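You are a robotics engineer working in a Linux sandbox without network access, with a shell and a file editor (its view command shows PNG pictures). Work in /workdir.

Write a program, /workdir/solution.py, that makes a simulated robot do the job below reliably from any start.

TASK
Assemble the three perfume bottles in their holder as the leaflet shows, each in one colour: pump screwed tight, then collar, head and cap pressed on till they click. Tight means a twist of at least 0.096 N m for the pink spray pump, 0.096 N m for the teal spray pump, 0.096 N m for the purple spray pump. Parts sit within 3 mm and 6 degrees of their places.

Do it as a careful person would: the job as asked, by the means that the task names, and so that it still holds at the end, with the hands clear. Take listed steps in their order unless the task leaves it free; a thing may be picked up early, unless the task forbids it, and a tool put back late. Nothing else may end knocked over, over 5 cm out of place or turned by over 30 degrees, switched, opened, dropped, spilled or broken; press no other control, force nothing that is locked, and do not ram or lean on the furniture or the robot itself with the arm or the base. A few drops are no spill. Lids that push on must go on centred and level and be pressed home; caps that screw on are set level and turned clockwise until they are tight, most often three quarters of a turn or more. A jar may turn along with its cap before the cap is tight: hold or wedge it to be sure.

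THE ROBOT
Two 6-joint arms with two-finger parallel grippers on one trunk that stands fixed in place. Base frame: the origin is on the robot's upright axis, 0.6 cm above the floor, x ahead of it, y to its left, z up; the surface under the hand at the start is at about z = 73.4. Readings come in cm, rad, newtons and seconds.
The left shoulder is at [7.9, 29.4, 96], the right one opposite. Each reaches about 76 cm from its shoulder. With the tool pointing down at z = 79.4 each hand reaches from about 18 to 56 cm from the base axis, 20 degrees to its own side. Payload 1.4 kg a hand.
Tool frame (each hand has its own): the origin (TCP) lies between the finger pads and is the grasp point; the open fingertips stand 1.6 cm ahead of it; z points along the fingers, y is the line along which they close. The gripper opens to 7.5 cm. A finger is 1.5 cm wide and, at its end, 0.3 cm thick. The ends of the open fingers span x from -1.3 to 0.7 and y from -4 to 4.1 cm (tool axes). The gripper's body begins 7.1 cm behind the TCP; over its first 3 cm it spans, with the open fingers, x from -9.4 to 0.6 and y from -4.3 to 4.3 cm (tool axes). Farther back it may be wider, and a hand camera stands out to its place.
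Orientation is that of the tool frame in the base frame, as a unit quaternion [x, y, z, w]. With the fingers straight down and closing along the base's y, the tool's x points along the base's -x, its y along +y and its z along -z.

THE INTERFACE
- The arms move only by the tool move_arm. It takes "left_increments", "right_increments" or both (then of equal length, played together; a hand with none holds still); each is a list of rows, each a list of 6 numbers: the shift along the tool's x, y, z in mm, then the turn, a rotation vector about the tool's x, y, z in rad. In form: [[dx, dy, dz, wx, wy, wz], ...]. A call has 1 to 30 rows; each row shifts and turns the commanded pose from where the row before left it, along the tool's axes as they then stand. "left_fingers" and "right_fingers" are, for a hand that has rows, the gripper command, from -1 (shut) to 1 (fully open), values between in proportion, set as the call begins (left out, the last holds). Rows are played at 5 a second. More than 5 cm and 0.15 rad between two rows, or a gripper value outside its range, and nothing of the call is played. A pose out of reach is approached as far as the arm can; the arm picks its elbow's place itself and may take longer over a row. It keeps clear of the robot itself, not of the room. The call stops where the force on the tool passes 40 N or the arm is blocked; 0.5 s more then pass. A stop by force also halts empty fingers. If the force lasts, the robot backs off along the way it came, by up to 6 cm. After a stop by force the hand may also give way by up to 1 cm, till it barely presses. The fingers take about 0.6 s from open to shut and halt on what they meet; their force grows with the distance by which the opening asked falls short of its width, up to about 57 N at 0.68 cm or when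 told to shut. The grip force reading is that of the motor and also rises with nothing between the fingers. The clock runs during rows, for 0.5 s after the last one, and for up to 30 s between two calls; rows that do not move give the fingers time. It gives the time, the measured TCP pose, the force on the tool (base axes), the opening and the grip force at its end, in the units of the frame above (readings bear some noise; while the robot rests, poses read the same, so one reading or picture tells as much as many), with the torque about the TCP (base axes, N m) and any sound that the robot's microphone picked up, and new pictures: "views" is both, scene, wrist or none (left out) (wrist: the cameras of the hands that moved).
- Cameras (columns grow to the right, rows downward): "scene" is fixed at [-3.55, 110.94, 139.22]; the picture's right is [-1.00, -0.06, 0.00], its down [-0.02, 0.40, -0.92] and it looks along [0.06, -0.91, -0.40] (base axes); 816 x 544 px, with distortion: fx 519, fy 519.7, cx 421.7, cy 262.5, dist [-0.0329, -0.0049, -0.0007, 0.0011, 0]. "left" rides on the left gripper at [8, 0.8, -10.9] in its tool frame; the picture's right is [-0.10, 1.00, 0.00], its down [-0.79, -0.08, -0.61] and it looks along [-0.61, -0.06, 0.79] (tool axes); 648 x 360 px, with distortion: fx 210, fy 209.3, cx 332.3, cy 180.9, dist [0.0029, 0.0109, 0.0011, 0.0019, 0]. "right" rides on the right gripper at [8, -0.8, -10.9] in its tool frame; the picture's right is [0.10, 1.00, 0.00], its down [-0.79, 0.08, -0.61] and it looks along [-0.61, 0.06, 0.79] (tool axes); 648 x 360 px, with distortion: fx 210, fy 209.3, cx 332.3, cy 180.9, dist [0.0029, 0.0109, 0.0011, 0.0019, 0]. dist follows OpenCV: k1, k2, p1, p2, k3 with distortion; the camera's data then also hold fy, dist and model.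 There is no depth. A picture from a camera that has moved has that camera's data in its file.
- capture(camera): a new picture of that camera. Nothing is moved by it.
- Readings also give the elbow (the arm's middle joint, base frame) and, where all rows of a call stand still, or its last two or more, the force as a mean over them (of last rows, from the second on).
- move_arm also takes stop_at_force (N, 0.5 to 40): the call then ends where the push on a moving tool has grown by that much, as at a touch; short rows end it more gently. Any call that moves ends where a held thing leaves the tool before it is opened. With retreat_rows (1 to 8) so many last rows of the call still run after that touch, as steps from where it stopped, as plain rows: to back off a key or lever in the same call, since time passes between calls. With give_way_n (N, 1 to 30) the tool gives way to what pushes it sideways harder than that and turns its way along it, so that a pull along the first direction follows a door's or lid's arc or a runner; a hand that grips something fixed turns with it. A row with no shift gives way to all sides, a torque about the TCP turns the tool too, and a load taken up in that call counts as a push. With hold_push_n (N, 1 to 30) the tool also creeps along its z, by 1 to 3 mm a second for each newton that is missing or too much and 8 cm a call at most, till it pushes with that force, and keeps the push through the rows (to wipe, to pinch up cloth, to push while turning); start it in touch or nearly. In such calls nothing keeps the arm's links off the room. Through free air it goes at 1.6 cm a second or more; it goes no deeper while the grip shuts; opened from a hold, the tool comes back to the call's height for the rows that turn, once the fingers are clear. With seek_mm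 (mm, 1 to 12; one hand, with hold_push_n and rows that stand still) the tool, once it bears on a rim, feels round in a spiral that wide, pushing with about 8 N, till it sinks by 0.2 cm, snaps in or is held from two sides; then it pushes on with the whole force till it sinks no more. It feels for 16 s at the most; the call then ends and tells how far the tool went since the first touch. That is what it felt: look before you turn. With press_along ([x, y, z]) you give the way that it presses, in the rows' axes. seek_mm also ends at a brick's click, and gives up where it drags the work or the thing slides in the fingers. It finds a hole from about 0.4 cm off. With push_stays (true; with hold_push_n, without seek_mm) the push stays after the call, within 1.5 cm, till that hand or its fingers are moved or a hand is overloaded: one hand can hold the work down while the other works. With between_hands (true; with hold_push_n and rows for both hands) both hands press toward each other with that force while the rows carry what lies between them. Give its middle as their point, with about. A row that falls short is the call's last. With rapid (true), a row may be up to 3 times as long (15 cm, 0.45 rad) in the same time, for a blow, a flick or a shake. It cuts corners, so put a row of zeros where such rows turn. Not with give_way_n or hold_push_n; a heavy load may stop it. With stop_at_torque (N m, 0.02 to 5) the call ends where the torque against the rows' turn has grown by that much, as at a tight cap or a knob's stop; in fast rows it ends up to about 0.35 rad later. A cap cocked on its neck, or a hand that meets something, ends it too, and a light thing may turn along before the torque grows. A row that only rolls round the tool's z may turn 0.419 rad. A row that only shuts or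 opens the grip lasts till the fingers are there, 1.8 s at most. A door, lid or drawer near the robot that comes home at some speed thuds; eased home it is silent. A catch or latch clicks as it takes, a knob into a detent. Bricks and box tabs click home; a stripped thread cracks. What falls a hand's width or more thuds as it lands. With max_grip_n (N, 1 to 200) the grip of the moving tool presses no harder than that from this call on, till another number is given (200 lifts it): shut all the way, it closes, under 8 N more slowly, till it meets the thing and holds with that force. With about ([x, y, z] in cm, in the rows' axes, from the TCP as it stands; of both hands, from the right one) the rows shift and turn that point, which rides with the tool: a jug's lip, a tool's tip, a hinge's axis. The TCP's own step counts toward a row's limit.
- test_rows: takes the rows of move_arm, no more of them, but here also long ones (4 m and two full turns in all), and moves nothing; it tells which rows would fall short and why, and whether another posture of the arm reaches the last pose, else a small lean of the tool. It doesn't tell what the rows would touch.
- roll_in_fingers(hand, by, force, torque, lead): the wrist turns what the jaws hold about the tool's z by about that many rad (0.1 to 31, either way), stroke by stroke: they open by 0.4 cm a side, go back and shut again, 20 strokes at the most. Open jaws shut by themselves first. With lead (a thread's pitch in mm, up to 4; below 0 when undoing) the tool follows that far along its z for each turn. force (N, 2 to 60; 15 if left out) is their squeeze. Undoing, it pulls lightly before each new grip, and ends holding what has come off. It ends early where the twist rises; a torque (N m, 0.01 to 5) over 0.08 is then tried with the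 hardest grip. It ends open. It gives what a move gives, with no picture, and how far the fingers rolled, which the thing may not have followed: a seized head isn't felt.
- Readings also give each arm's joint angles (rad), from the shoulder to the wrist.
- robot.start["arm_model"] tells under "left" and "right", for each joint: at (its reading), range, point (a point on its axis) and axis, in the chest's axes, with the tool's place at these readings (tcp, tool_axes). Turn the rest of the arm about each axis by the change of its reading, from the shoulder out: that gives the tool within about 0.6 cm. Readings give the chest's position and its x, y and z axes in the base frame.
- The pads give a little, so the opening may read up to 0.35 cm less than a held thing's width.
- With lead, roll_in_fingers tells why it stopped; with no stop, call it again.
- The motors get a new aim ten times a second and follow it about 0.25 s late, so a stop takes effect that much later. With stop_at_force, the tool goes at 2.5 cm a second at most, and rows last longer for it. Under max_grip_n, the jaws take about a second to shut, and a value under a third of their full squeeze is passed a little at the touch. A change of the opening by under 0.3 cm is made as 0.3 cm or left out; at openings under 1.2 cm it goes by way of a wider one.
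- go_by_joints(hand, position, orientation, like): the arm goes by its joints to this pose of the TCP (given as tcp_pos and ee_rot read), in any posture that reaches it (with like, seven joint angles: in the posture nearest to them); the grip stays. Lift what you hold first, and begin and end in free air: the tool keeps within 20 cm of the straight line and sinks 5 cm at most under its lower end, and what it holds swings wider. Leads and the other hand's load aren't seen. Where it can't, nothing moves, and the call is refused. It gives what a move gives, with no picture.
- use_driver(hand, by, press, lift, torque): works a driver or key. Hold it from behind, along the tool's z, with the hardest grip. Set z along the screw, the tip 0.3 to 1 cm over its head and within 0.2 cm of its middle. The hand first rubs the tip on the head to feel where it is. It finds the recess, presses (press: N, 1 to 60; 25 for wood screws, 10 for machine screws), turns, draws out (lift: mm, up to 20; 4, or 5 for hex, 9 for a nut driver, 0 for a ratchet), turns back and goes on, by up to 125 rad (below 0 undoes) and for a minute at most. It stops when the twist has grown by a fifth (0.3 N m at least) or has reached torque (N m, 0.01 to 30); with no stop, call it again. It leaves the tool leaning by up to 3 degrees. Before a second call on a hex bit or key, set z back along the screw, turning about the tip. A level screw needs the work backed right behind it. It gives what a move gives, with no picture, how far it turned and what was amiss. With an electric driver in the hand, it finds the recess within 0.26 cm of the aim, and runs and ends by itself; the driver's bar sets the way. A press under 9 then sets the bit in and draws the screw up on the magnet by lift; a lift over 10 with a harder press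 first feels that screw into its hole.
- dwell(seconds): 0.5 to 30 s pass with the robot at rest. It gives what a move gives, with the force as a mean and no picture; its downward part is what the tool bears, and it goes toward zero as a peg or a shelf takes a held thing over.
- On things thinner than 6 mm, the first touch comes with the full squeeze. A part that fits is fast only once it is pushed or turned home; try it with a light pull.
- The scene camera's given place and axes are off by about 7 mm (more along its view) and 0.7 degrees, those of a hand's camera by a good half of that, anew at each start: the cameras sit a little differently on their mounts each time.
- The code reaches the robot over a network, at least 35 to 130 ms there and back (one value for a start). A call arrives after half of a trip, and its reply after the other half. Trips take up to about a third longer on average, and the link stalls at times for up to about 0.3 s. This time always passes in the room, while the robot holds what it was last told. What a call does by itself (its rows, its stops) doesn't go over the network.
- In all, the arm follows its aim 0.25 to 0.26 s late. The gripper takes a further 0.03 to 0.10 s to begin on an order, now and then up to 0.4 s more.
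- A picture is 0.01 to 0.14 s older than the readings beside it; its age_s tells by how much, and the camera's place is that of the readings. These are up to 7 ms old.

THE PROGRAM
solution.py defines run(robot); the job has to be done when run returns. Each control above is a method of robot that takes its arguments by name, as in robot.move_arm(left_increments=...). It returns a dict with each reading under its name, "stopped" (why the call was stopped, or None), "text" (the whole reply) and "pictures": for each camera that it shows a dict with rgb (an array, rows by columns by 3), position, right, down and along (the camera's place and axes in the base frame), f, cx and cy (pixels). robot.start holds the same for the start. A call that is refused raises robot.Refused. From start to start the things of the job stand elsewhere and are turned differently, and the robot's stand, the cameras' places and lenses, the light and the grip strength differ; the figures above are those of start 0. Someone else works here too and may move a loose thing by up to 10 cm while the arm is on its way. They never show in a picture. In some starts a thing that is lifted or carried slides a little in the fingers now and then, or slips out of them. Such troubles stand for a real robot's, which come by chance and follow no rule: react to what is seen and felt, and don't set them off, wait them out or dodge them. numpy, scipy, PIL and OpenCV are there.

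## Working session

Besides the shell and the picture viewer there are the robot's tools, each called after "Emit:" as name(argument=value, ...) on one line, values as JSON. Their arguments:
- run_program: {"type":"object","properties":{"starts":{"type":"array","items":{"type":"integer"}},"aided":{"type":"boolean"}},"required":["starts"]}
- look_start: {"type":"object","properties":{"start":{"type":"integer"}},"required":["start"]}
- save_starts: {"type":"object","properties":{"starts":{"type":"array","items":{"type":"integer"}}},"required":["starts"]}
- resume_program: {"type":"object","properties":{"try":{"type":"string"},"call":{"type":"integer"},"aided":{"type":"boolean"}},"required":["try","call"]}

Start 0 reads:
time: 0.0
left_tcp_pos: [34.09, 19.79, 95.44]
left_ee_rot: [-0.001, 1.0, -0.002, -0.003]
left_ft_force: [-0.1, 1.3, 0.1]
left_moment: [-0.01, -0.02, 0.01]
left_gripper_width: 7.5
left_finger_force: 0.1
left_joint angles: [0.302, 0.269, 0.0, 1.621, 1.257, 1.566, 0.304]
left_elbow: [14.61, 27.29, 121.4]
right_tcp_pos: [31.34, -11.16, 97.64]
right_ee_rot: [-0.002, 1.0, 0.002, -0.003]
right_ft_force: [0.0, -0.3, -0.1]
right_moment: [-0.02, 0.0, 0.0]
right_gripper_width: 7.5
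right_finger_force: 0.0
right_joint angles: [0.562, 0.311, 0.0, 1.48, 1.354, 1.566, 0.559]
right_elbow: [14.48, -24.61, 121.11]
chest position: [-0.01, 0.01, 95.99]
chest axes: [[1.0, 0.0, 0.0], [0.0, 1.0, 0.0], [0.0, 0.0, 1.0]]
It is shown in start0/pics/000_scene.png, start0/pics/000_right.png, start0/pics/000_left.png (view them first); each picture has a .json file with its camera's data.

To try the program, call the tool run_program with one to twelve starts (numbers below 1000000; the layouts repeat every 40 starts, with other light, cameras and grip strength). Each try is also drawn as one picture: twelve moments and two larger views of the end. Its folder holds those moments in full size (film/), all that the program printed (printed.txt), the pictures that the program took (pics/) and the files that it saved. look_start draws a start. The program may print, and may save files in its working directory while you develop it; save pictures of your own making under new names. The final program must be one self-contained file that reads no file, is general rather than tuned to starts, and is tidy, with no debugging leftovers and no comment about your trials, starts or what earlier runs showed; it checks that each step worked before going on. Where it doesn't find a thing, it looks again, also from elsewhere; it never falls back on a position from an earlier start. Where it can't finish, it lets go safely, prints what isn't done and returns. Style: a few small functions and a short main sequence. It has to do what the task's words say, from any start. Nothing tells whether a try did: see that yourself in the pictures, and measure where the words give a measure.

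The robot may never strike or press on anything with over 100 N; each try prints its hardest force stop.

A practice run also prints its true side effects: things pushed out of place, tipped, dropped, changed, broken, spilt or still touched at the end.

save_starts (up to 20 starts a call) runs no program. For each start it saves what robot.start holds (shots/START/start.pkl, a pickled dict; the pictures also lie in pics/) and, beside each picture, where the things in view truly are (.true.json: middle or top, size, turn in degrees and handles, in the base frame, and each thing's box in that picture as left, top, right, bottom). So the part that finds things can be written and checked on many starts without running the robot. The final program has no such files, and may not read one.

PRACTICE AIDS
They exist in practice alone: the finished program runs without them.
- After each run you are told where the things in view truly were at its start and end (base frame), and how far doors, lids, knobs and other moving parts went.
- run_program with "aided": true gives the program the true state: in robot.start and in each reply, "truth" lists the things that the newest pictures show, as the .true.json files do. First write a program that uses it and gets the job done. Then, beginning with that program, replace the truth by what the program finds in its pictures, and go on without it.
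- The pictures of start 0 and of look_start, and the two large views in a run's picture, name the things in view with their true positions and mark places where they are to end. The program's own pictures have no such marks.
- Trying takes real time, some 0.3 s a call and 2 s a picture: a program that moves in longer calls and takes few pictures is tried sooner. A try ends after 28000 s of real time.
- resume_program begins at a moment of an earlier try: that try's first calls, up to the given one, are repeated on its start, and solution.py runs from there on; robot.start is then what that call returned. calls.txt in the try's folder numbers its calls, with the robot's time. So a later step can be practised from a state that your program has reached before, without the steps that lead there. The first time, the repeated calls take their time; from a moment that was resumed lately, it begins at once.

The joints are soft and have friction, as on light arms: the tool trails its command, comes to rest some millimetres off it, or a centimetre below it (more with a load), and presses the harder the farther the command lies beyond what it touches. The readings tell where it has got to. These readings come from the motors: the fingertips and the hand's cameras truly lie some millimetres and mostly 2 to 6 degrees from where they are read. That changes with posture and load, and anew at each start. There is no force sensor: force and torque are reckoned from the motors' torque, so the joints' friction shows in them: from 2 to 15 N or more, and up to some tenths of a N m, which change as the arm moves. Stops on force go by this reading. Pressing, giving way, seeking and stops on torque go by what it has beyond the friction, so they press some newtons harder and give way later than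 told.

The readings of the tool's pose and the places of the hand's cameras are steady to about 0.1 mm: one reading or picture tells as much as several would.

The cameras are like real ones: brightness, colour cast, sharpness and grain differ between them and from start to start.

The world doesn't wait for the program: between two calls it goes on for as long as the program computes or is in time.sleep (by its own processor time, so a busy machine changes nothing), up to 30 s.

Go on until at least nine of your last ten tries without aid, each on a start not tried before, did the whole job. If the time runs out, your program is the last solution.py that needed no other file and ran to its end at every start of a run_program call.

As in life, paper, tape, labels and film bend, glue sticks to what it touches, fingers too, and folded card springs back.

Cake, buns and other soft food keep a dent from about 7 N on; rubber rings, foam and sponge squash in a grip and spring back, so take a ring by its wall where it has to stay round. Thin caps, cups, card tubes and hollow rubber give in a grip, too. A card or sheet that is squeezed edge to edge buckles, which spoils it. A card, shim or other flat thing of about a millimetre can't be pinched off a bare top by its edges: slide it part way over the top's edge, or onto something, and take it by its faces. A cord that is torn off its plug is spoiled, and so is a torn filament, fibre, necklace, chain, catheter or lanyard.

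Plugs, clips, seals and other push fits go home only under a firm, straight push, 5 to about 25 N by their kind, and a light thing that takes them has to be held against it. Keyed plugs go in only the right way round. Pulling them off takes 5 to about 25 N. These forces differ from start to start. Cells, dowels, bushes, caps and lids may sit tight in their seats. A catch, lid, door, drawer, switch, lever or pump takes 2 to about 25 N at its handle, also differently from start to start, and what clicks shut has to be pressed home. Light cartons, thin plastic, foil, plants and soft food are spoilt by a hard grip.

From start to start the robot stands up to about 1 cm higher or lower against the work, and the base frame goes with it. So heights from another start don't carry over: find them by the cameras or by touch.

```bash
cd /workdir; ls -laR . | head -50; cat start0/pics/*.json; nproc; free -g; python3 -c "import cv2,scipy,numpy;print(cv2.__version__,scipy.__version__,numpy.__version__)"; python3 --version
```

```text
.:
total 16
drwxr-xr-x  4 agent agent 4096 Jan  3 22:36 .
drwxr-xr-x 22 root  root  4096 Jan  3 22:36 ..
drwxr-xr-x  2 agent agent 4096 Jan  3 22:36 pics
drwxr-xr-x  3 agent agent 4096 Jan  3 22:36 start0

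./pics:
total 8
drwxr-xr-x 2 agent agent 4096 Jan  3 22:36 .
drwxr-xr-x 4 agent agent 4096 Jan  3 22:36 ..

./start0:
total 12
drwxr-xr-x 3 agent agent 4096 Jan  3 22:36 .
drwxr-xr-x 4 agent agent 4096 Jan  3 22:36 ..
drwxr-xr-x 2 agent agent 4096 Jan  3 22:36 pics

./start0/pics:
total 1272
drwxr-xr-x 2 agent agent   4096 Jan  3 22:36 .
drwxr-xr-x 3 agent agent   4096 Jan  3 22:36 ..
-rw-r--r-- 1 agent agent    272 Jan  1  1970 000_left.json
-rw-r--r-- 1 agent agent 307845 Jan  1  1970 000_left.png
-rw-r--r-- 1 agent agent    273 Jan  1  1970 000_right.json
-rw-r--r-- 1 agent agent 296202 Jan  1  1970 000_right.png
-rw-r--r-- 1 agent agent    278 Jan  1  1970 000_scene.json
-rw-r--r-- 1 agent agent 668857 Jan  1  1970 000_scene.png
{"position": [26.16, 20.66, 106.45], "right": [0.0946, 0.9955, -0.0032], "down": [0.791, -0.0732, 0.6074], "along": [0.6044, -0.06, -0.7945], "f": 210.0, "cx": 332.3, "cy": 180.9, "fy": 209.3, "dist": [0.0029, 0.0109, 0.0011, 0.0019, 0], "model": "radial", "age_s": 0.047}{"position": [23.49, -11.94, 108.56], "right": [-0.1033, 0.9946, 0.0038], "down": [0.7901, 0.0797, 0.6078], "along": [0.6043, 0.0658, -0.794], "f": 210.0, "cx": 332.3, "cy": 180.9, "fy": 209.3, "dist": [0.0029, 0.0109, 0.0011, 0.0019, 0], "model": "radial", "age_s": 0.023}{"position": [-3.55, 110.94, 139.22], "right": [-0.9981, -0.0614, 0.0], "down": [-0.0245, 0.3991, -0.9166], "along": [0.0562, -0.9149, -0.3998], "f": 519.0, "cx": 421.7, "cy": 262.5, "fy": 519.7, "dist": [-0.0329, -0.0049, -0.0007, 0.0011, 0], "model": "radial", "age_s": 0.056}2
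               total        used        free      shared  buff/cache   available
Mem:               3           0           3           0           0           3
Swap:              0           0           0
4.12.0 1.16.1 2.3.5
Python 3.13.15
```

View /workdir/start0/pics/000_scene.png

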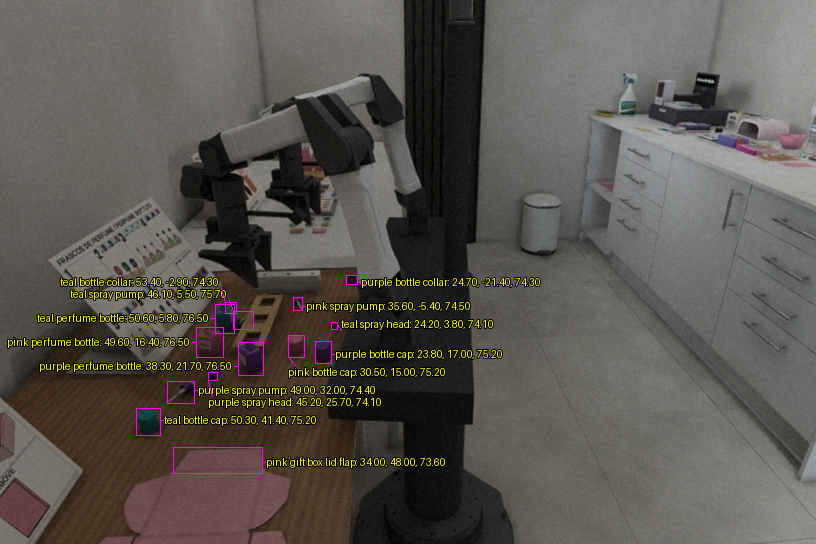

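View /workdir/start0/pics/000_right.png

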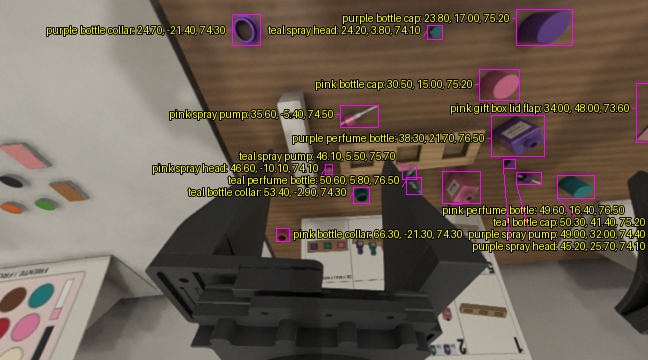

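View /workdir/start0/pics/000_left.png

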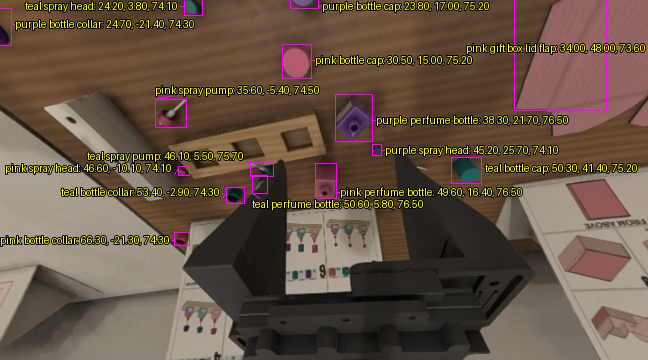

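Emit:
save_starts(starts=[0,1,2,3,4,5,6,7,8,9,10,11,12,13,14,15,16,17,18,19])

```text
shots/0: start.pkl, pics/000_scene.true.json, pics/000_right.true.json, pics/000_left.true.json
shots/1: start.pkl, pics/000_scene.true.json, pics/000_right.true.json, pics/000_left.true.json
shots/2: start.pkl, pics/000_scene.true.json, pics/000_right.true.json, pics/000_left.true.json
shots/3: start.pkl, pics/000_scene.true.json, pics/000_right.true.json, pics/000_left.true.json
shots/4: start.pkl, pics/000_scene.true.json, pics/000_right.true.json, pics/000_left.true.json
shots/5: start.pkl, pics/000_scene.true.json, pics/000_right.true.json, pics/000_left.true.json
shots/6: start.pkl, pics/000_scene.true.json, pics/000_right.true.json, pics/000_left.true.json
shots/7: start.pkl, pics/000_scene.true.json, pics/000_right.true.json, pics/000_left.true.json
shots/8: start.pkl, pics/000_scene.true.json, pics/000_right.true.json, pics/000_left.true.json
shots/9: start.pkl, pics/000_scene.true.json, pics/000_right.true.json, pics/000_left.true.json
shots/10: start.pkl, pics/000_scene.true.json, pics/000_right.true.json, pics/000_left.true.json
shots/11: start.pkl, pics/000_scene.true.json, pics/000_right.true.json, pics/000_left.true.json
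shots/12: start.pkl, pics/000_scene.true.json, pics/000_right.true.json, pics/000_left.true.json
shots/13: start.pkl, pics/000_scene.true.json, pics/000_right.true.json, pics/000_left.true.json
shots/14: start.pkl, pics/000_scene.true.json, pics/000_right.true.json, pics/000_left.true.json
shots/15: start.pkl, pics/000_scene.true.json, pics/000_right.true.json, pics/000_left.true.json
shots/16: start.pkl, pics/000_scene.true.json, pics/000_right.true.json, pics/000_left.true.json
shots/17: start.pkl, pics/000_scene.true.json, pics/000_right.true.json, pics/000_left.true.json
shots/18: start.pkl, pics/000_scene.true.json, pics/000_right.true.json, pics/000_left.true.json
shots/19: start.pkl, pics/000_scene.true.json, pics/000_right.true.json, pics/000_left.true.json
```

Emit:
save_starts(starts=[20,21,22,23,24,25,26,27,28,29,30,31,32,33,34,35,36,37,38,39])

```text
shots/20: start.pkl, pics/000_scene.true.json, pics/000_right.true.json, pics/000_left.true.json
shots/21: start.pkl, pics/000_scene.true.json, pics/000_right.true.json, pics/000_left.true.json
shots/22: start.pkl, pics/000_scene.true.json, pics/000_right.true.json, pics/000_left.true.json
shots/23: start.pkl, pics/000_scene.true.json, pics/000_right.true.json, pics/000_left.true.json
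shots/24: start.pkl, pics/000_scene.true.json, pics/000_right.true.json, pics/000_left.true.json
shots/25: start.pkl, pics/000_scene.true.json, pics/000_right.true.json, pics/000_left.true.json
shots/26: start.pkl, pics/000_scene.true.json, pics/000_right.true.json, pics/000_left.true.json
shots/27: start.pkl, pics/000_scene.true.json, pics/000_right.true.json, pics/000_left.true.json
shots/28: start.pkl, pics/000_scene.true.json, pics/000_right.true.json, pics/000_left.true.json
shots/29: start.pkl, pics/000_scene.true.json, pics/000_right.true.json, pics/000_left.true.json
shots/30: start.pkl, pics/000_scene.true.json, pics/000_right.true.json, pics/000_left.true.json
shots/31: start.pkl, pics/000_scene.true.json, pics/000_right.true.json, pics/000_left.true.json
shots/32: start.pkl, pics/000_scene.true.json, pics/000_right.true.json, pics/000_left.true.json
shots/33: start.pkl, pics/000_scene.true.json, pics/000_right.true.json, pics/000_left.true.json
shots/34: start.pkl, pics/000_scene.true.json, pics/000_right.true.json, pics/000_left.true.json
shots/35: start.pkl, pics/000_scene.true.json, pics/000_right.true.json, pics/000_left.true.json
shots/36: start.pkl, pics/000_scene.true.json, pics/000_right.true.json, pics/000_left.true.json
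shots/37: start.pkl, pics/000_scene.true.json, pics/000_right.true.json, pics/000_left.true.json
shots/38: start.pkl, pics/000_scene.true.json, pics/000_right.true.json, pics/000_left.true.json
shots/39: start.pkl, pics/000_scene.true.json, pics/000_right.true.json, pics/000_left.true.json
```

```bash
cd /workdir; ls -la shots/0 shots/0/pics; cat shots/0/pics/000_right.true.json; echo; python3 -c "
import pickle
d=pickle.load(open('shots/0/start.pkl','rb'))
for k,v in d.items():
    if k=='pictures':
        for c,p in v.items(): print(c,{a:(b if a!='rgb' else b.shape) for a,b in p.items()})
    else: print(k,repr(v))
"
```

```text
shots/0:
total 2688
drwxr-xr-x  3 agent agent    4096 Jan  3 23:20 .
drwxr-xr-x 42 agent agent    4096 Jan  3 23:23 ..
drwxr-xr-x  2 agent agent    4096 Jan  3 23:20 pics
-rw-r--r--  1 agent agent 2736380 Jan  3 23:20 start.pkl

shots/0/pics:
total 1268
drwxr-xr-x 2 agent agent   4096 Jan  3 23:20 .
drwxr-xr-x 3 agent agent   4096 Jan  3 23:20 ..
-rw-r--r-- 1 agent agent    272 Jan  1  1970 000_left.json
-rw-r--r-- 1 agent agent 288770 Jan  1  1970 000_left.png
-rw-r--r-- 1 agent agent   2747 Jan  1  1970 000_left.true.json
-rw-r--r-- 1 agent agent    273 Jan  1  1970 000_right.json
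-rw-r--r-- 1 agent agent 276693 Jan  1  1970 000_right.png
-rw-r--r-- 1 agent agent   2780 Jan  1  1970 000_right.true.json
-rw-r--r-- 1 agent agent    278 Jan  1  1970 000_scene.json
-rw-r--r-- 1 agent agent 692339 Jan  1  1970 000_scene.png
-rw-r--r-- 1 agent agent   2731 Jan  1  1970 000_scene.true.json
{"time_s": 0.0, "things": [{"name": "pink perfume bottle", "centre": [49.6, 16.4, 76.5], "size": [4.2, 3.4, 6.2], "yaw": -8.0, "tilt": 0, "foot_top_z": [73.4, 79.6], "box": [442, 171, 480, 203]}, {"name": "teal perfume bottle", "centre": [50.6, 5.8, 76.5], "size": [4.2, 3.4, 6.2], "yaw": 107.0, "tilt": 0, "foot_top_z": [73.4, 79.6], "box": [406, 177, 421, 194]}, {"name": "purple perfume bottle", "centre": [38.3, 21.7, 76.5], "size": [4.2, 3.4, 6.2], "yaw": 135.0, "tilt": 0, "foot_top_z": [73.4, 79.6], "box": [491, 115, 544, 156]}, {"name": "pink spray pump", "centre": [35.6, -5.4, 74.5], "size": [2.1, 2.1, 6.7], "yaw": -61.0, "tilt": 90, "foot_top_z": [73.4, 75.5], "box": [340, 105, 378, 127]}, {"name": "pink bottle collar", "centre": [66.3, -21.3, 74.3], "size": [3.3, 3.3, 1.7], "yaw": 93.0, "tilt": 0, "foot_top_z": [73.4, 75.1], "box": [276, 228, 289, 241]}, {"name": "pink spray head", "centre": [46.6, -10.1, 74.1], "size": [1.4, 1.4, 1.3], "yaw": -5.0, "tilt": 0, "foot_top_z": [73.4, 74.7], "box": [325, 164, 332, 174]}, {"name": "pink bottle cap", "centre": [30.5, 15.0, 75.2], "size": [3.3, 3.3, 3.6], "yaw": 149.0, "tilt": 0, "foot_top_z": [73.4, 77.0], "box": [479, 69, 519, 100]}, {"name": "teal spray pump", "centre": [46.1, 5.5, 75.7], "size": [2.1, 2.1, 6.7], "yaw": 107.0, "tilt": 131, "foot_top_z": [72.6, 78.9], "box": [402, 166, 416, 179]}, {"name": "teal bottle collar", "centre": [53.4, -2.9, 74.3], "size": [3.3, 3.3, 1.7], "yaw": -106.0, "tilt": 0, "foot_top_z":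 [73.4, 75.1], "box": [353, 187, 369, 203]}, {"name": "teal spray head", "centre": [24.2, 3.8, 74.1], "size": [1.4, 1.4, 1.3], "yaw": 8.0, "tilt": 0, "foot_top_z": [73.4, 74.7], "box": [427, 25, 442, 39]}, {"name": "teal bottle cap", "centre": [50.3, 41.4, 75.2], "size": [3.3, 3.3, 3.6], "yaw": 147.0, "tilt": 0, "foot_top_z": [73.4, 77.0], "box": [557, 175, 594, 198]}, {"name": "purple spray pump", "centre": [49.0, 32.0, 74.4], "size": [2.1, 2.1, 6.7], "yaw": 166.0, "tilt": 89, "foot_top_z": [73.0, 75.8], "box": [516, 172, 541, 184]}, {"name": "purple bottle collar", "centre": [24.7, -21.4, 74.3], "size": [3.3, 3.3, 1.7], "yaw": 54.0, "tilt": 0, "foot_top_z": [73.4, 75.1], "box": [232, 14, 260, 45]}, {"name": "purple spray head", "centre": [45.2, 25.7, 74.1], "size": [1.4, 1.4, 1.3], "yaw": -81.0, "tilt": 0, "foot_top_z": [73.4, 74.7], "box": [503, 159, 515, 168]}, {"name": "purple bottle cap", "centre": [23.8, 17.0, 75.2], "size": [3.3, 3.3, 3.6], "yaw": 123.0, "tilt": 0, "foot_top_z": [73.4, 77.0], "box": [516, 9, 572, 45]}, {"name": "pink gift box lid flap", "centre": [34.0, 48.0, 73.6], "handles": [[34.2, 46.4, 73.6]], "moves": "turns", "axis": [-0.99, -0.12, 0.0], "pivot": [33.7, 50.3, 73.6], "now": 0.0, "shut_open": [90.0, 0.0], "box": [636, 83, 690, 142]}]}
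stopped None
text 'time: 0.0\nleft_tcp_pos: [34.09, 19.79, 95.44]\nleft_ee_rot: [-0.001, 1.0, -0.002, -0.003]\nleft_ft_force: [-0.1, 1.3, 0.1]\nleft_moment: [-0.01, -0.02, 0.01]\nleft_gripper_width: 7.5\nleft_finger_force: 0.1\nleft_joint angles: [0.302, 0.269, 0.0, 1.621, 1.257, 1.566, 0.304]\nleft_elbow: [14.61, 27.29, 121.4]\nright_tcp_pos: [31.34, -11.16, 97.64]\nright_ee_rot: [-0.002, 1.0, 0.002, -0.003]\nright_ft_force: [0.0, -0.3, -0.1]\nright_moment: [-0.02, 0.0, 0.0]\nright_gripper_width: 7.5\nright_finger_force: 0.0\nright_joint angles: [0.562, 0.311, 0.0, 1.48, 1.354, 1.566, 0.559]\nright_elbow: [14.48, -24.61, 121.11]\nchest position: [-0.01, 0.01, 95.99]\nchest axes: [[1.0, 0.0, 0.0], [0.0, 1.0, 0.0], [0.0, 0.0, 1.0]]'
time 0.0
left_tcp_pos [34.09, 19.79, 95.44]
left_ee_rot [-0.001, 1.0, -0.002, -0.003]
left_ft_force [-0.1, 1.3, 0.1]
left_moment [-0.01, -0.02, 0.01]
left_gripper_width 7.5
left_finger_force 0.1
left_joint angles [0.302, 0.269, 0.0, 1.621, 1.257, 1.566, 0.304]
left_elbow [14.61, 27.29, 121.4]
right_tcp_pos [31.34, -11.16, 97.64]
right_ee_rot [-0.002, 1.0, 0.002, -0.003]
right_ft_force [0.0, -0.3, -0.1]
right_moment [-0.02, 0.0, 0.0]
right_gripper_width 7.5
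right_finger_force 0.0
right_joint angles [0.562, 0.311, 0.0, 1.48, 1.354, 1.566, 0.559]
right_elbow [14.48, -24.61, 121.11]
chest position [-0.01, 0.01, 95.99]
chest axes [[1.0, 0.0, 0.0], [0.0, 1.0, 0.0], [0.0, 0.0, 1.0]]
scene {'position': array([ -3.55, 110.94, 139.22]), 'right': array([-0.9981, -0.0614,  0.    ]), 'down': array([-0.0245,  0.3991, -0.9166]), 'along': array([ 0.0562, -0.9149, -0.3998]), 'f': 519.0, 'cx': 421.7, 'cy': 262.5, 'fy': 519.7, 'dist': array([-0.0329, -0.0049, -0.0007,  0.0011,  0.    ]), 'model': 'radial', 'age_s': 0.056, 'rgb': (544, 816, 3)}
right {'position': array([ 23.49, -11.94, 108.56]), 'right': array([-0.1033,  0.9946,  0.0038]), 'down': array([0.7901, 0.0797, 0.6078]), 'along': array([ 0.6043,  0.0658, -0.794 ]), 'f': 210.0, 'cx': 332.3, 'cy': 180.9, 'fy': 209.3, 'dist': array([0.0029, 0.0109, 0.0011, 0.0019, 0.    ]), 'model': 'radial', 'age_s': 0.023, 'rgb': (360, 648, 3)}
left {'position': array([ 26.16,  20.66, 106.45]), 'right': array([ 0.0946,  0.9955, -0.0032]), 'down': array([ 0.791 , -0.0732,  0.6074]), 'along': array([ 0.6044, -0.06  , -0.7945]), 'f': 210.0, 'cx': 332.3, 'cy': 180.9, 'fy': 209.3, 'dist': array([0.0029, 0.0109, 0.0011, 0.0019, 0.    ]), 'model': 'radial', 'age_s': 0.047, 'rgb': (360, 648, 3)}
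arm_model {'left': {'at': [0.30177, 0.26948, 0.0, 1.62106, 1.25594, 1.56626, 0.30316], 'range': [[-2.58309, 3.01942], [-1.53589, 2.05949], [0.0, 0.0], [0.03491, 3.05433], [-1.53589, 1.53589], [0.03491, 3.10669], [-2.05949, 2.05949]], 'point': [[6.0, 30.0, -4.09], [7.91, 29.4, 0.0], [7.91, 29.4, 0.0], [14.62, 27.31, 25.45], [38.63, 19.84, 23.44], [42.37, 18.68, 16.02], [38.57, 19.84, 12.51]], 'axis': [[0.0, 0.0, -1.0], [0.2972, 0.9548, 0.0], [0.0, 0.0, 0.0], [0.2972, 0.9548, 0.0], [0.2972, 0.9548, 0.0], [0.9548, -0.2972, -0.0049], [0.006, 0.0029, 1.0]], 'slides': [False, False, False, False, False, False, False], 'tcp': [34.09, 19.8, -0.56], 'tool_axes': [[-1.0, -0.0015, 0.006], [-0.0015, 1.0, -0.0029], [-0.006, -0.0029, -1.0]]}, 'right': {'at': [0.56287, 0.31154, 0.0, 1.47917, 1.3542, 1.56556, 0.55851], 'range': [[-2.58309, 3.01942], [-1.53589, 2.05949], [0.0, 0.0], [0.03491, 3.05433], [-1.53589, 1.53589], [0.03491, 3.10669], [-2.05949, 2.05949]], 'point': [[6.0, -30.0, -4.09], [7.69, -28.93, 0.0], [7.69, -28.93, 0.0], [14.53, -24.61, 25.13], [35.86, -11.16, 25.64], [39.18, -9.06, 18.23], [35.82, -11.16, 14.71]], 'axis': [[0.0, 0.0, 1.0], [-0.5336, 0.8457, 0.0], [0.0, 0.0, 0.0], [-0.5336, 0.8457, 0.0], [-0.5336, 0.8457, 0.0], [-0.8457, -0.5336, 0.0034], [-0.0056, 0.0026, -1.0]], 'slides': [False, False, False, False, False, False, False], 'tcp': [31.35, -11.15, 1.64], 'tool_axes': [[-1.0, -0.0043, 0.0056], [-0.0043, 1.0, 0.0026], [-0.0056, 0.0026, -1.0]]}}
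```

```bash
cd /workdir; mkdir -p tmp; cat > tmp/mont.py <<'E'
import cv2,numpy as np,sys
def mont(files,cols,out,scale=1):
    ims=[cv2.imread(f) if isinstance(f,str) else f for f in files]
    ims=[cv2.resize(i,None,fx=scale,fy=scale,interpolation=cv2.INTER_CUBIC if scale>1 else cv2.INTER_AREA) for i in ims]
    h=max(i.shape[0] for i in ims);w=max(i.shape[1] for i in ims)
    rows=(len(ims)+cols-1)//cols
    M=np.zeros((rows*h,cols*w,3),np.uint8)
    for k,i in enumerate(ims):
        M[(k//cols)*h:(k//cols)*h+i.shape[0],(k%cols)*w:(k%cols)*w+i.shape[1]]=i
    cv2.imwrite(out,M)
if __name__=='__main__':
    mont(sys.argv[4:],int(sys.argv[2]),sys.argv[1],float(sys.argv[3]))
E
python3 tmp/mont.py tmp/a.png 3 0.75 shots/{1,2,3,4,5,6,7,8,9}/pics/000_scene.png
python3 tmp/mont.py tmp/b.png 2 1.4 shots/{0,1,2}/pics/000_{right,left}.png
cat > tmp/tr.py <<'E'
import json,glob
def truth(s):
    T={}
    for f in glob.glob(f'/workdir/shots/{s}/pics/*.true.json'):
        for t in json.load(open(f))['things']: T[t['name']]=t
    return T
if __name__=='__main__':
  for s in range(40):
    T=truth(s)
    print('---',s, [n for n in T if not any(k in n for k in['perfume bottle','spray','bottle c'])])
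    for c in ['pink','teal','purple']:
        l=''
        for k in ['perfume bottle','spray pump','bottle collar','spray head','bottle cap']:
            t=T.get(c+' '+k)
            l+= (f"{k.split()[1]} {t['centre'][0]:.0f},{t['centre'][1]:.0f},{t['centre'][2]:.1f} t{t['tilt']}" if t else '???').ljust(26)
        print(l)
E
python3 tmp/tr.py
```

```text
--- 0 ['pink gift box lid flap']
bottle 50,16,76.5 t0      pump 36,-5,74.5 t90       collar 66,-21,74.3 t0     head 47,-10,74.1 t0       cap 30,15,75.2 t0         
bottle 51,6,76.5 t0       pump 46,6,75.7 t131       collar 53,-3,74.3 t0      head 24,4,74.1 t0         cap 50,41,75.2 t0         
bottle 38,22,76.5 t0      pump 49,32,74.4 t89       collar 25,-21,74.3 t0     head 45,26,74.1 t0        cap 24,17,75.2 t0         
--- 1 ['pink gift box lid flap']
bottle 54,22,77.8 t0      pump 53,4,75.8 t90        collar 26,-5,75.6 t0      head 39,-11,75.4 t0       cap 39,12,76.5 t0         
bottle 30,22,77.8 t0      pump 28,12,75.8 t90       collar 30,-25,75.6 t0     head 45,17,75.4 t0        cap 40,20,76.5 t0         
bottle 39,26,77.8 t0      pump 44,9,76.8 t103       collar 53,-6,75.6 t0      head 48,24,75.4 t0        cap 36,-2,76.5 t0         
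--- 2 []
bottle 23,12,77.3 t0      pump 28,-4,75.2 t90       collar 20,-4,75.0 t0      head 31,29,74.8 t0        cap 39,18,76.0 t0         
bottle 28,37,77.3 t0      pump 24,-13,75.2 t90      collar 29,6,75.0 t0       head 22,21,74.8 t0        cap 43,7,76.0 t0          
bottle 42,36,77.3 t0      pump 23,-27,75.2 t90      collar 43,-16,75.0 t0     head 38,26,74.8 t0        cap 43,1,76.0 t0          
--- 3 ['pink gift box right lid wing']
bottle 64,15,77.2 t0      pump 49,-37,75.1 t90      collar 25,-26,74.9 t0     head 31,-9,74.7 t0        cap 67,6,75.9 t0          
bottle 58,-21,77.2 t0     pump 34,-33,75.1 t90      collar 38,-22,74.9 t0     head 46,-2,74.7 t0        cap 34,1,75.9 t0          
bottle 40,-1,77.2 t0      pump 59,-12,75.1 t90      collar 59,-38,74.9 t0     head 48,17,74.7 t0        cap 50,9,75.9 t0          
--- 4 ['pink gift box lid flap', 'pink gift box lid', 'pink gift box left lid wing']
bottle 28,6,78.0 t0       pump 43,3,76.0 t90        ???                       head 54,-23,75.6 t0       cap 45,24,76.7 t0         
bottle 49,34,78.0 t0      pump 44,-8,76.0 t90       collar 69,-22,75.8 t0     head 46,19,75.6 t0        cap 58,-7,76.7 t0         
bottle 39,15,78.0 t0      pump 60,-20,76.0 t90      ???                       head 67,5,75.6 t0         cap 20,10,76.7 t0         
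--- 5 ['pink gift box lid flap']
bottle 46,1,76.7 t0       pump 36,-30,74.6 t90      collar 24,-28,74.4 t0     head 57,-5,74.2 t0        cap 58,1,75.4 t0          
bottle 26,-3,76.7 t0      pump 26,-11,74.6 t89      collar 29,-42,74.4 t0     head 35,-23,74.2 t0       cap 38,15,75.4 t0         
bottle 52,-25,76.7 t0     pump 43,-46,74.6 t90      collar 54,-42,74.4 t0     head 24,-19,74.2 t0       cap 33,-4,75.4 t0         
--- 6 ['pink gift box lid flap']
bottle 41,-1,76.4 t0      pump 25,-22,74.3 t90      collar 51,-14,74.1 t0     head 28,-14,73.9 t0       cap 60,18,75.1 t0         
bottle 31,6,76.4 t0       pump 37,-34,74.3 t90      collar 54,-5,74.1 t0      head 35,-11,73.9 t0       cap 57,4,75.1 t0          
bottle 37,26,76.4 t0      pump 37,-16,74.3 t89      collar 40,-8,74.1 t0      head 28,-3,73.9 t0        cap 35,12,75.1 t0         
--- 7 ['pink gift box lid flap']
bottle 63,8,77.5 t0       pump 67,-13,75.5 t90      collar 32,-2,75.2 t0      head 29,6,75.0 t0         cap 43,-5,76.2 t0         
bottle 37,30,77.5 t0      pump 31,21,75.5 t90       collar 72,-21,75.2 t0     head 43,10,75.0 t0        cap 48,28,76.2 t0         
bottle 33,36,77.5 t0      pump 46,22,75.5 t90       collar 60,-1,75.2 t0      head 44,36,75.0 t0        cap 36,8,76.2 t0          
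--- 8 ['pink gift box lid flap']
bottle 37,10,76.2 t0      pump 35,18,74.2 t90       collar 61,-11,74.0 t0     head 60,12,73.8 t0        cap 38,30,74.9 t0         
bottle 28,1,76.2 t0       pump 24,24,74.2 t90       collar 49,-9,74.0 t0      head 33,-13,73.8 t0       cap 39,42,74.9 t0         
bottle 31,37,76.2 t0      pump 28,12,74.2 t90       collar 56,3,74.0 t0       head 39,37,73.8 t0        cap 21,42,74.9 t0         
--- 9 ['pink gift box lid flap']
bottle 30,11,77.8 t0      pump 32,-3,75.8 t90       collar 27,-15,75.5 t0     head 34,5,75.3 t0         cap 50,4,76.5 t0          
bottle 49,-3,77.8 t0      pump 24,-5,75.8 t90       collar 26,-26,75.5 t0     head 46,11,75.3 t0        cap 37,35,76.5 t0         
bottle 35,-16,77.8 t0     pump 48,-16,75.8 t90      collar 34,-26,75.5 t0     head 36,15,75.3 t0        cap 24,13,76.5 t0         
--- 10 ['pink gift box right lid wing']
bottle 27,-11,77.3 t0     pump 56,-3,75.3 t90       collar 53,-13,75.1 t0     head 32,15,74.9 t0        cap 36,-12,76.0 t0        
bottle 51,13,77.3 t0      pump 36,-20,75.3 t90      collar 56,-18,75.1 t0     head 49,5,74.9 t0         cap 31,25,76.0 t0         
bottle 37,-1,77.3 t0      pump 28,-31,75.3 t90      collar 36,-34,75.1 t0     head 38,13,74.9 t0        cap 29,11,76.0 t0         
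--- 11 ['pink gift box lid flap']
bottle 29,21,76.2 t0      pump 32,4,74.2 t90        collar 30,-11,74.0 t0     ???                       cap 41,43,74.9 t0         
bottle 31,37,76.2 t0      pump 25,12,74.2 t90       collar 48,11,74.0 t0      head 42,19,73.8 t0        cap 25,32,74.9 t0         
bottle 47,21,76.2 t0      pump 18,10,74.2 t90       collar 23,-10,74.0 t0     head 34,11,73.8 t0        cap 17,47,74.9 t0         
--- 12 ['pink gift box lid flap']
bottle 58,12,77.0 t0      pump 35,-34,75.0 t90      collar 26,-24,74.8 t0     head 60,-16,74.6 t0       cap 35,10,75.7 t0         
bottle 58,-24,77.0 t0     pump 29,-2,75.0 t90       collar 49,-36,74.8 t0     head 29,-19,74.6 t0       cap 41,-2,75.7 t0         
bottle 57,-2,77.0 t0      pump 37,-17,75.0 t90      collar 52,-9,74.8 t0      head 27,-10,74.6 t0       cap 48,22,75.7 t0         
--- 13 ['pink gift box right lid wing']
bottle 27,-13,78.1 t0     pump 53,-6,76.0 t90       collar 25,-30,75.8 t0     head 36,-6,75.6 t0        cap 30,24,76.8 t0         
bottle 38,13,78.1 t0      pump 26,-2,76.0 t90       collar 31,-33,75.8 t0     head 39,-19,75.6 t0       cap 48,6,76.8 t0          
bottle 50,28,78.1 t0      pump 30,-24,76.0 t90      collar 40,-39,75.8 t0     head 56,14,75.6 t0        cap 26,10,76.8 t0         
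--- 14 ['pink gift box right lid wing']
bottle 62,14,76.3 t0      pump 51,-23,74.3 t90      collar 30,-17,74.1 t0     head 39,-6,73.9 t0        cap 39,-12,75.0 t0        
bottle 63,-11,76.3 t0     pump 55,-7,74.3 t90       collar 56,-23,74.1 t0     head 48,-38,73.9 t0       cap 43,6,75.0 t0          
bottle 53,8,76.3 t0       pump 37,-19,74.3 t90      collar 54,-16,74.1 t0     head 30,10,73.9 t0        cap 64,21,75.0 t0         
--- 15 ['pink gift box lid flap']
bottle 57,7,77.7 t0       pump 64,0,75.6 t90        collar 45,3,75.4 t0       head 38,-34,75.2 t0       cap 38,-4,76.4 t0         
bottle 46,17,77.7 t0      pump 60,-8,75.6 t90       collar 48,-34,75.4 t0     head 43,23,75.2 t0        cap 64,11,76.4 t0         
bottle 45,10,77.7 t0      pump 60,-16,75.6 t90      collar 56,-27,75.4 t0     head 60,15,75.2 t0        cap 32,-8,76.4 t0         
--- 16 ['pink gift box lid flap']
bottle 34,-10,76.7 t0     pump 57,-4,74.7 t90       collar 63,-5,74.5 t0      head 65,-13,74.3 t0       cap 44,-4,75.4 t0         
bottle 53,32,76.7 t0      pump 42,17,74.7 t90       collar 61,4,74.5 t0       head 42,6,74.3 t0         cap 27,6,75.4 t0          
bottle 34,21,76.7 t0      pump 62,-27,74.7 t90      collar 44,-18,74.5 t0     head 56,-13,74.3 t0       cap 60,10,75.4 t0         
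--- 17 ['pink gift box right lid wing']
bottle 44,20,76.5 t0      pump 47,-28,74.4 t90      collar 31,-33,74.2 t0     head 52,15,74.0 t0        cap 67,12,75.2 t0         
bottle 45,-9,76.5 t0      pump 59,-21,74.4 t90      collar 43,-38,74.2 t0     head 61,-27,74.0 t0       cap 53,5,75.2 t0          
bottle 45,12,76.5 t0      pump 33,-27,74.4 t90      collar 37,-13,74.2 t0     head 62,6,74.0 t0         cap 40,3,75.2 t0          
--- 18 ['pink gift box lid flap']
bottle 27,5,77.6 t0       pump 30,14,75.6 t90       ???                       head 28,28,75.2 t0        cap 50,23,76.3 t0         
bottle 43,31,77.6 t0      pump 56,-3,75.6 t90       collar 31,-4,75.4 t0      head 25,-4,75.2 t0        cap 28,33,76.3 t0         
bottle 38,2,77.6 t0       pump 43,-7,75.6 t90       collar 27,-12,75.4 t0     head 37,14,75.2 t0        cap 54,34,76.3 t0         
--- 19 ['pink gift box right lid wing']
bottle 41,5,77.5 t0       pump 25,-11,75.4 t90      collar 27,-37,75.2 t0     head 39,-18,75.0 t0       cap 30,9,76.2 t0          
bottle 31,-2,77.5 t0      pump 41,-28,75.4 t90      collar 44,-8,75.2 t0      head 45,-21,75.0 t0       cap 30,20,76.2 t0         
bottle 49,8,77.5 t0       pump 47,-0,75.4 t90       collar 27,-21,75.2 t0     head 24,15,75.0 t0        cap 52,15,76.2 t0         
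--- 20 ['pink gift box lid flap']
bottle 36,4,76.4 t0       pump 22,-3,74.4 t90       collar 27,-19,74.2 t0     head 25,-36,74.0 t0       cap 49,16,75.1 t0         
bottle 25,11,76.4 t0      pump 18,-22,74.3 t89      collar 28,-26,74.2 t0     head 46,-42,74.0 t0       cap 19,3,75.1 t0          
bottle 47,-25,76.4 t0     pump 42,-16,74.4 t90      collar 35,-41,74.2 t0     head 26,-13,74.0 t0       cap 47,6,75.1 t0          
--- 21 ['pink gift box lid flap']
bottle 61,13,76.2 t0      pump 61,-4,74.1 t90       collar 61,-20,73.9 t0     head 37,1,73.7 t0         cap 28,35,74.9 t0         
bottle 50,32,76.2 t0      pump 35,20,74.1 t90       collar 44,7,73.9 t0       head 60,20,73.7 t0        cap 53,40,74.9 t0         
bottle 34,28,76.2 t0      pump 33,-8,74.1 t90       collar 45,-16,73.9 t0     head 47,40,73.7 t0        cap 34,12,74.9 t0         
--- 22 ['pink gift box lid flap']
bottle 27,34,76.8 t0      pump 55,-16,74.7 t90      collar 23,-6,74.5 t0      head 36,2,74.3 t0         cap 52,11,75.5 t0         
bottle 35,-9,76.8 t0      pump 37,-23,74.7 t89      collar 52,-4,74.5 t0      head 23,7,74.3 t0         cap 50,20,75.5 t0         
bottle 59,34,76.8 t0      pump 35,9,74.7 t90        collar 25,-22,74.5 t0     head 50,-14,74.3 t0       cap 29,10,75.5 t0         
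--- 23 []
bottle 44,5,77.7 t0       pump 48,-8,76.5 t112      collar 29,-17,75.5 t0     head 51,29,75.3 t0        cap 36,12,76.4 t0         
bottle 58,14,77.7 t0      pump 48,-1,75.6 t89       collar 61,-2,75.5 t0      head 44,11,75.3 t0        cap 66,30,76.4 t0         
bottle 39,-6,77.7 t0      pump 46,-29,75.7 t90      collar 58,-14,75.5 t0     head 42,-15,75.3 t0       cap 46,36,76.4 t0         
--- 24 ['pink gift box lid flap']
bottle 43,18,76.7 t0      pump 58,16,74.6 t89       collar 32,-9,74.4 t0      head 39,-8,74.2 t0        cap 31,13,75.4 t0         
bottle 49,38,76.7 t0      pump 58,9,74.7 t90        collar 54,-21,74.4 t0     head 42,12,74.2 t0        cap 55,18,75.4 t0         
bottle 45,25,76.7 t0      pump 37,-3,74.7 t90       collar 27,-15,74.4 t0     head 38,-26,74.2 t0       cap 39,31,75.4 t0         
--- 25 ['pink gift box lid flap']
bottle 19,26,76.6 t0      pump 41,16,76.7 t90       collar 34,-13,74.4 t0     head 33,28,74.2 t0        cap 27,39,75.3 t0         
bottle 26,8,76.6 t0       pump 46,18,74.6 t90       collar 46,6,74.4 t0       head 39,34,74.2 t0        cap 40,28,75.3 t0         
bottle 21,-0,76.6 t0      pump 27,18,74.6 t90       collar 52,-11,74.4 t0     head 32,16,74.2 t0        cap 24,45,75.3 t0         
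--- 26 []
bottle 34,23,76.7 t0      pump 21,-10,74.6 t90      collar 29,-15,74.4 t0     head 29,18,74.2 t0        cap 43,16,75.4 t0         
bottle 49,26,76.7 t0      pump 34,15,74.6 t90       collar 50,-35,74.4 t0     head 29,-32,74.2 t0       cap 46,-2,75.4 t0         
bottle 32,5,76.7 t0       pump 30,-4,74.6 t90       collar 29,-28,74.4 t0     head 45,-18,74.2 t0       cap 32,30,75.4 t0         
--- 27 ['pink gift box right lid wing']
bottle 60,-14,76.9 t0     pump 52,-4,76.0 t103      collar 35,-12,74.7 t0     head 42,-18,74.5 t0       cap 38,31,75.6 t0         
bottle 58,16,76.9 t0      pump 59,-2,74.9 t90       collar 46,-31,74.7 t0     head 31,-18,74.5 t0       cap 67,27,75.6 t0         
bottle 38,3,76.9 t0       pump 48,-16,76.0 t104     collar 36,-29,74.7 t0     head 36,-5,74.5 t0        cap 60,6,75.6 t0          
--- 28 ['pink gift box lid flap']
bottle 36,28,76.4 t0      pump 44,-11,74.3 t90      collar 67,-5,74.1 t0      head 34,-13,73.9 t0       cap 46,4,75.1 t0          
bottle 60,-2,76.4 t0      pump 39,-24,74.2 t89      collar 43,-31,74.1 t0     head 58,17,73.9 t0        cap 32,2,75.1 t0          
bottle 52,15,76.4 t0      pump 70,-25,74.3 t90      collar 64,-15,74.1 t0     head 64,10,73.9 t0        cap 37,19,75.1 t0         
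--- 29 ['pink gift box lid flap']
bottle 37,24,77.0 t0      pump 26,10,74.9 t90       collar 32,-6,74.7 t0      head 45,16,74.5 t0        cap 30,20,75.7 t0         
bottle 36,11,77.0 t0      pump 24,-14,74.9 t89      collar 52,-21,74.7 t0     head 52,-4,74.5 t0        cap 50,6,75.7 t0          
bottle 28,2,77.0 t0       pump 43,-31,74.9 t90      collar 53,-13,74.7 t0     head 43,20,74.5 t0        cap 35,4,75.7 t0          
--- 30 ['pink gift box lid flap']
bottle 30,8,77.1 t0       pump 56,2,75.1 t90        collar 47,-24,74.9 t0     head 54,10,74.7 t0        cap 36,24,75.8 t0         
bottle 38,-1,77.1 t0      pump 66,-18,75.1 t90      collar 38,-12,74.9 t0     head 53,-26,74.7 t0       cap 51,41,75.8 t0         
bottle 53,15,77.1 t0      pump 38,13,75.1 t90       collar 35,-20,74.9 t0     head 47,-15,74.7 t0       cap 26,19,75.8 t0         
--- 31 ['pink gift box lid flap']
bottle 40,4,76.2 t0       pump 51,-19,74.2 t90      collar 29,-39,74.0 t0     head 40,-44,73.8 t0       cap 40,-3,74.9 t0         
bottle 34,-25,76.2 t0     pump 29,-45,74.2 t90      collar 24,-17,74.0 t0     head 48,5,73.8 t0         cap 28,-11,74.9 t0        
bottle 52,-4,76.2 t0      pump 46,-44,74.2 t90      collar 55,-26,74.0 t0     head 28,2,73.8 t0         cap 36,-14,74.9 t0        
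--- 32 ['pink gift box lid flap']
bottle 27,25,76.3 t0      pump 35,-7,74.3 t90       collar 27,-21,74.1 t0     head 33,18,73.9 t0        cap 27,36,75.0 t0         
bottle 48,22,76.3 t0      pump 33,8,74.3 t90        collar 53,-6,74.1 t0      head 60,-12,73.9 t0       cap 48,36,75.0 t0         
bottle 38,28,76.3 t0      pump 25,9,74.3 t90        collar 25,-1,74.1 t0      head 32,2,73.9 t0         cap 24,18,75.0 t0         
--- 33 ['pink gift box lid flap']
bottle 23,27,77.8 t0      pump 23,7,75.8 t90        collar 35,5,75.6 t0       head 41,-7,75.4 t0        cap 24,15,76.5 t0         
bottle 38,44,77.8 t0      pump 30,15,75.7 t89       collar 30,-14,75.6 t0     head 40,-1,75.4 t0        cap 37,33,76.5 t0         
bottle 27,42,77.8 t0      pump 31,22,75.8 t90       collar 30,-3,75.6 t0      head 46,22,75.4 t0        cap 52,32,76.5 t0         
--- 34 ['pink gift box lid flap', 'pink gift box right lid wing']
bottle 33,17,77.7 t0      pump 46,-7,75.7 t90       ???                       head 49,29,75.3 t0        cap 39,28,76.4 t0         
bottle 57,28,77.7 t0      pump 44,5,75.7 t90        collar 65,16,75.5 t0      head 56,16,75.3 t0        cap 53,36,76.4 t0         
bottle 36,40,77.7 t0      pump 58,22,75.7 t90       collar 50,6,75.5 t0       head 39,19,75.3 t0        cap 24,23,76.4 t0         
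--- 35 ['pink blusher', 'pink gift box lid flap']
bottle 59,20,77.2 t0      pump 64,-12,75.1 t90      collar 30,-8,74.9 t0      head 39,-4,74.7 t0        cap 24,22,75.9 t0         
bottle 41,26,77.2 t0      pump 35,12,75.1 t90       collar 61,0,74.9 t0       head 51,-9,74.7 t0        cap 55,42,75.9 t0         
bottle 30,-1,77.2 t0      pump 44,-12,75.1 t90      collar 55,1,74.9 t0       ???                       cap 37,1,75.9 t0          
--- 36 ['pink gift box right lid wing']
bottle 42,10,76.7 t0      pump 51,-22,74.7 t90      collar 34,-26,74.5 t0     head 43,-31,74.3 t0       cap 33,12,75.4 t0         
bottle 49,-30,76.7 t0     pump 31,-10,74.7 t90      collar 23,-17,74.5 t0     head 30,-17,74.3 t0       cap 29,-2,75.4 t0         
bottle 40,-0,76.7 t0      pump 50,3,74.7 t90        collar 30,-39,74.5 t0     head 44,16,74.3 t0        cap 47,-13,75.4 t0        
--- 37 ['pink gift box right lid wing']
bottle 25,13,76.4 t0      pump 38,-30,74.4 t90      collar 47,-30,74.2 t0     head 32,-10,74.0 t0       cap 33,11,75.1 t0         
bottle 32,27,76.4 t0      pump 28,-16,74.4 t90      collar 28,-24,74.2 t0     head 55,14,74.0 t0        cap 51,29,75.1 t0         
bottle 26,1,76.4 t0       pump 54,-8,74.4 t90       collar 42,-18,74.2 t0     head 35,19,74.0 t0        cap 45,19,75.1 t0         
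--- 38 ['pink blusher', 'pink gift box lid flap']
bottle 48,36,77.3 t0      pump 37,22,75.2 t90       collar 54,7,75.0 t0       head 55,11,74.8 t0        cap 25,47,76.0 t0         
bottle 44,45,77.3 t0      pump 37,-20,75.2 t90      ???                       head 58,-2,74.8 t0        cap 28,17,76.0 t0         
bottle 51,23,77.3 t0      pump 40,11,75.2 t90       collar 40,-1,75.0 t0      head 35,-3,74.8 t0        cap 32,7,76.0 t0          
--- 39 ['pink gift box lid flap']
bottle 43,-13,76.8 t0     pump 64,-41,74.8 t90      collar 31,-38,74.6 t0     head 32,-25,74.4 t0       cap 35,-0,75.5 t0         
bottle 44,9,76.8 t0       pump 56,-5,74.8 t90       collar 43,-22,74.6 t0     head 60,-14,74.4 t0       cap 58,13,75.5 t0         
bottle 34,7,76.8 t0       pump 54,-36,74.8 t90      collar 33,-18,74.6 t0     head 60,-8,74.4 t0        cap 67,19,75.5 t0         
```

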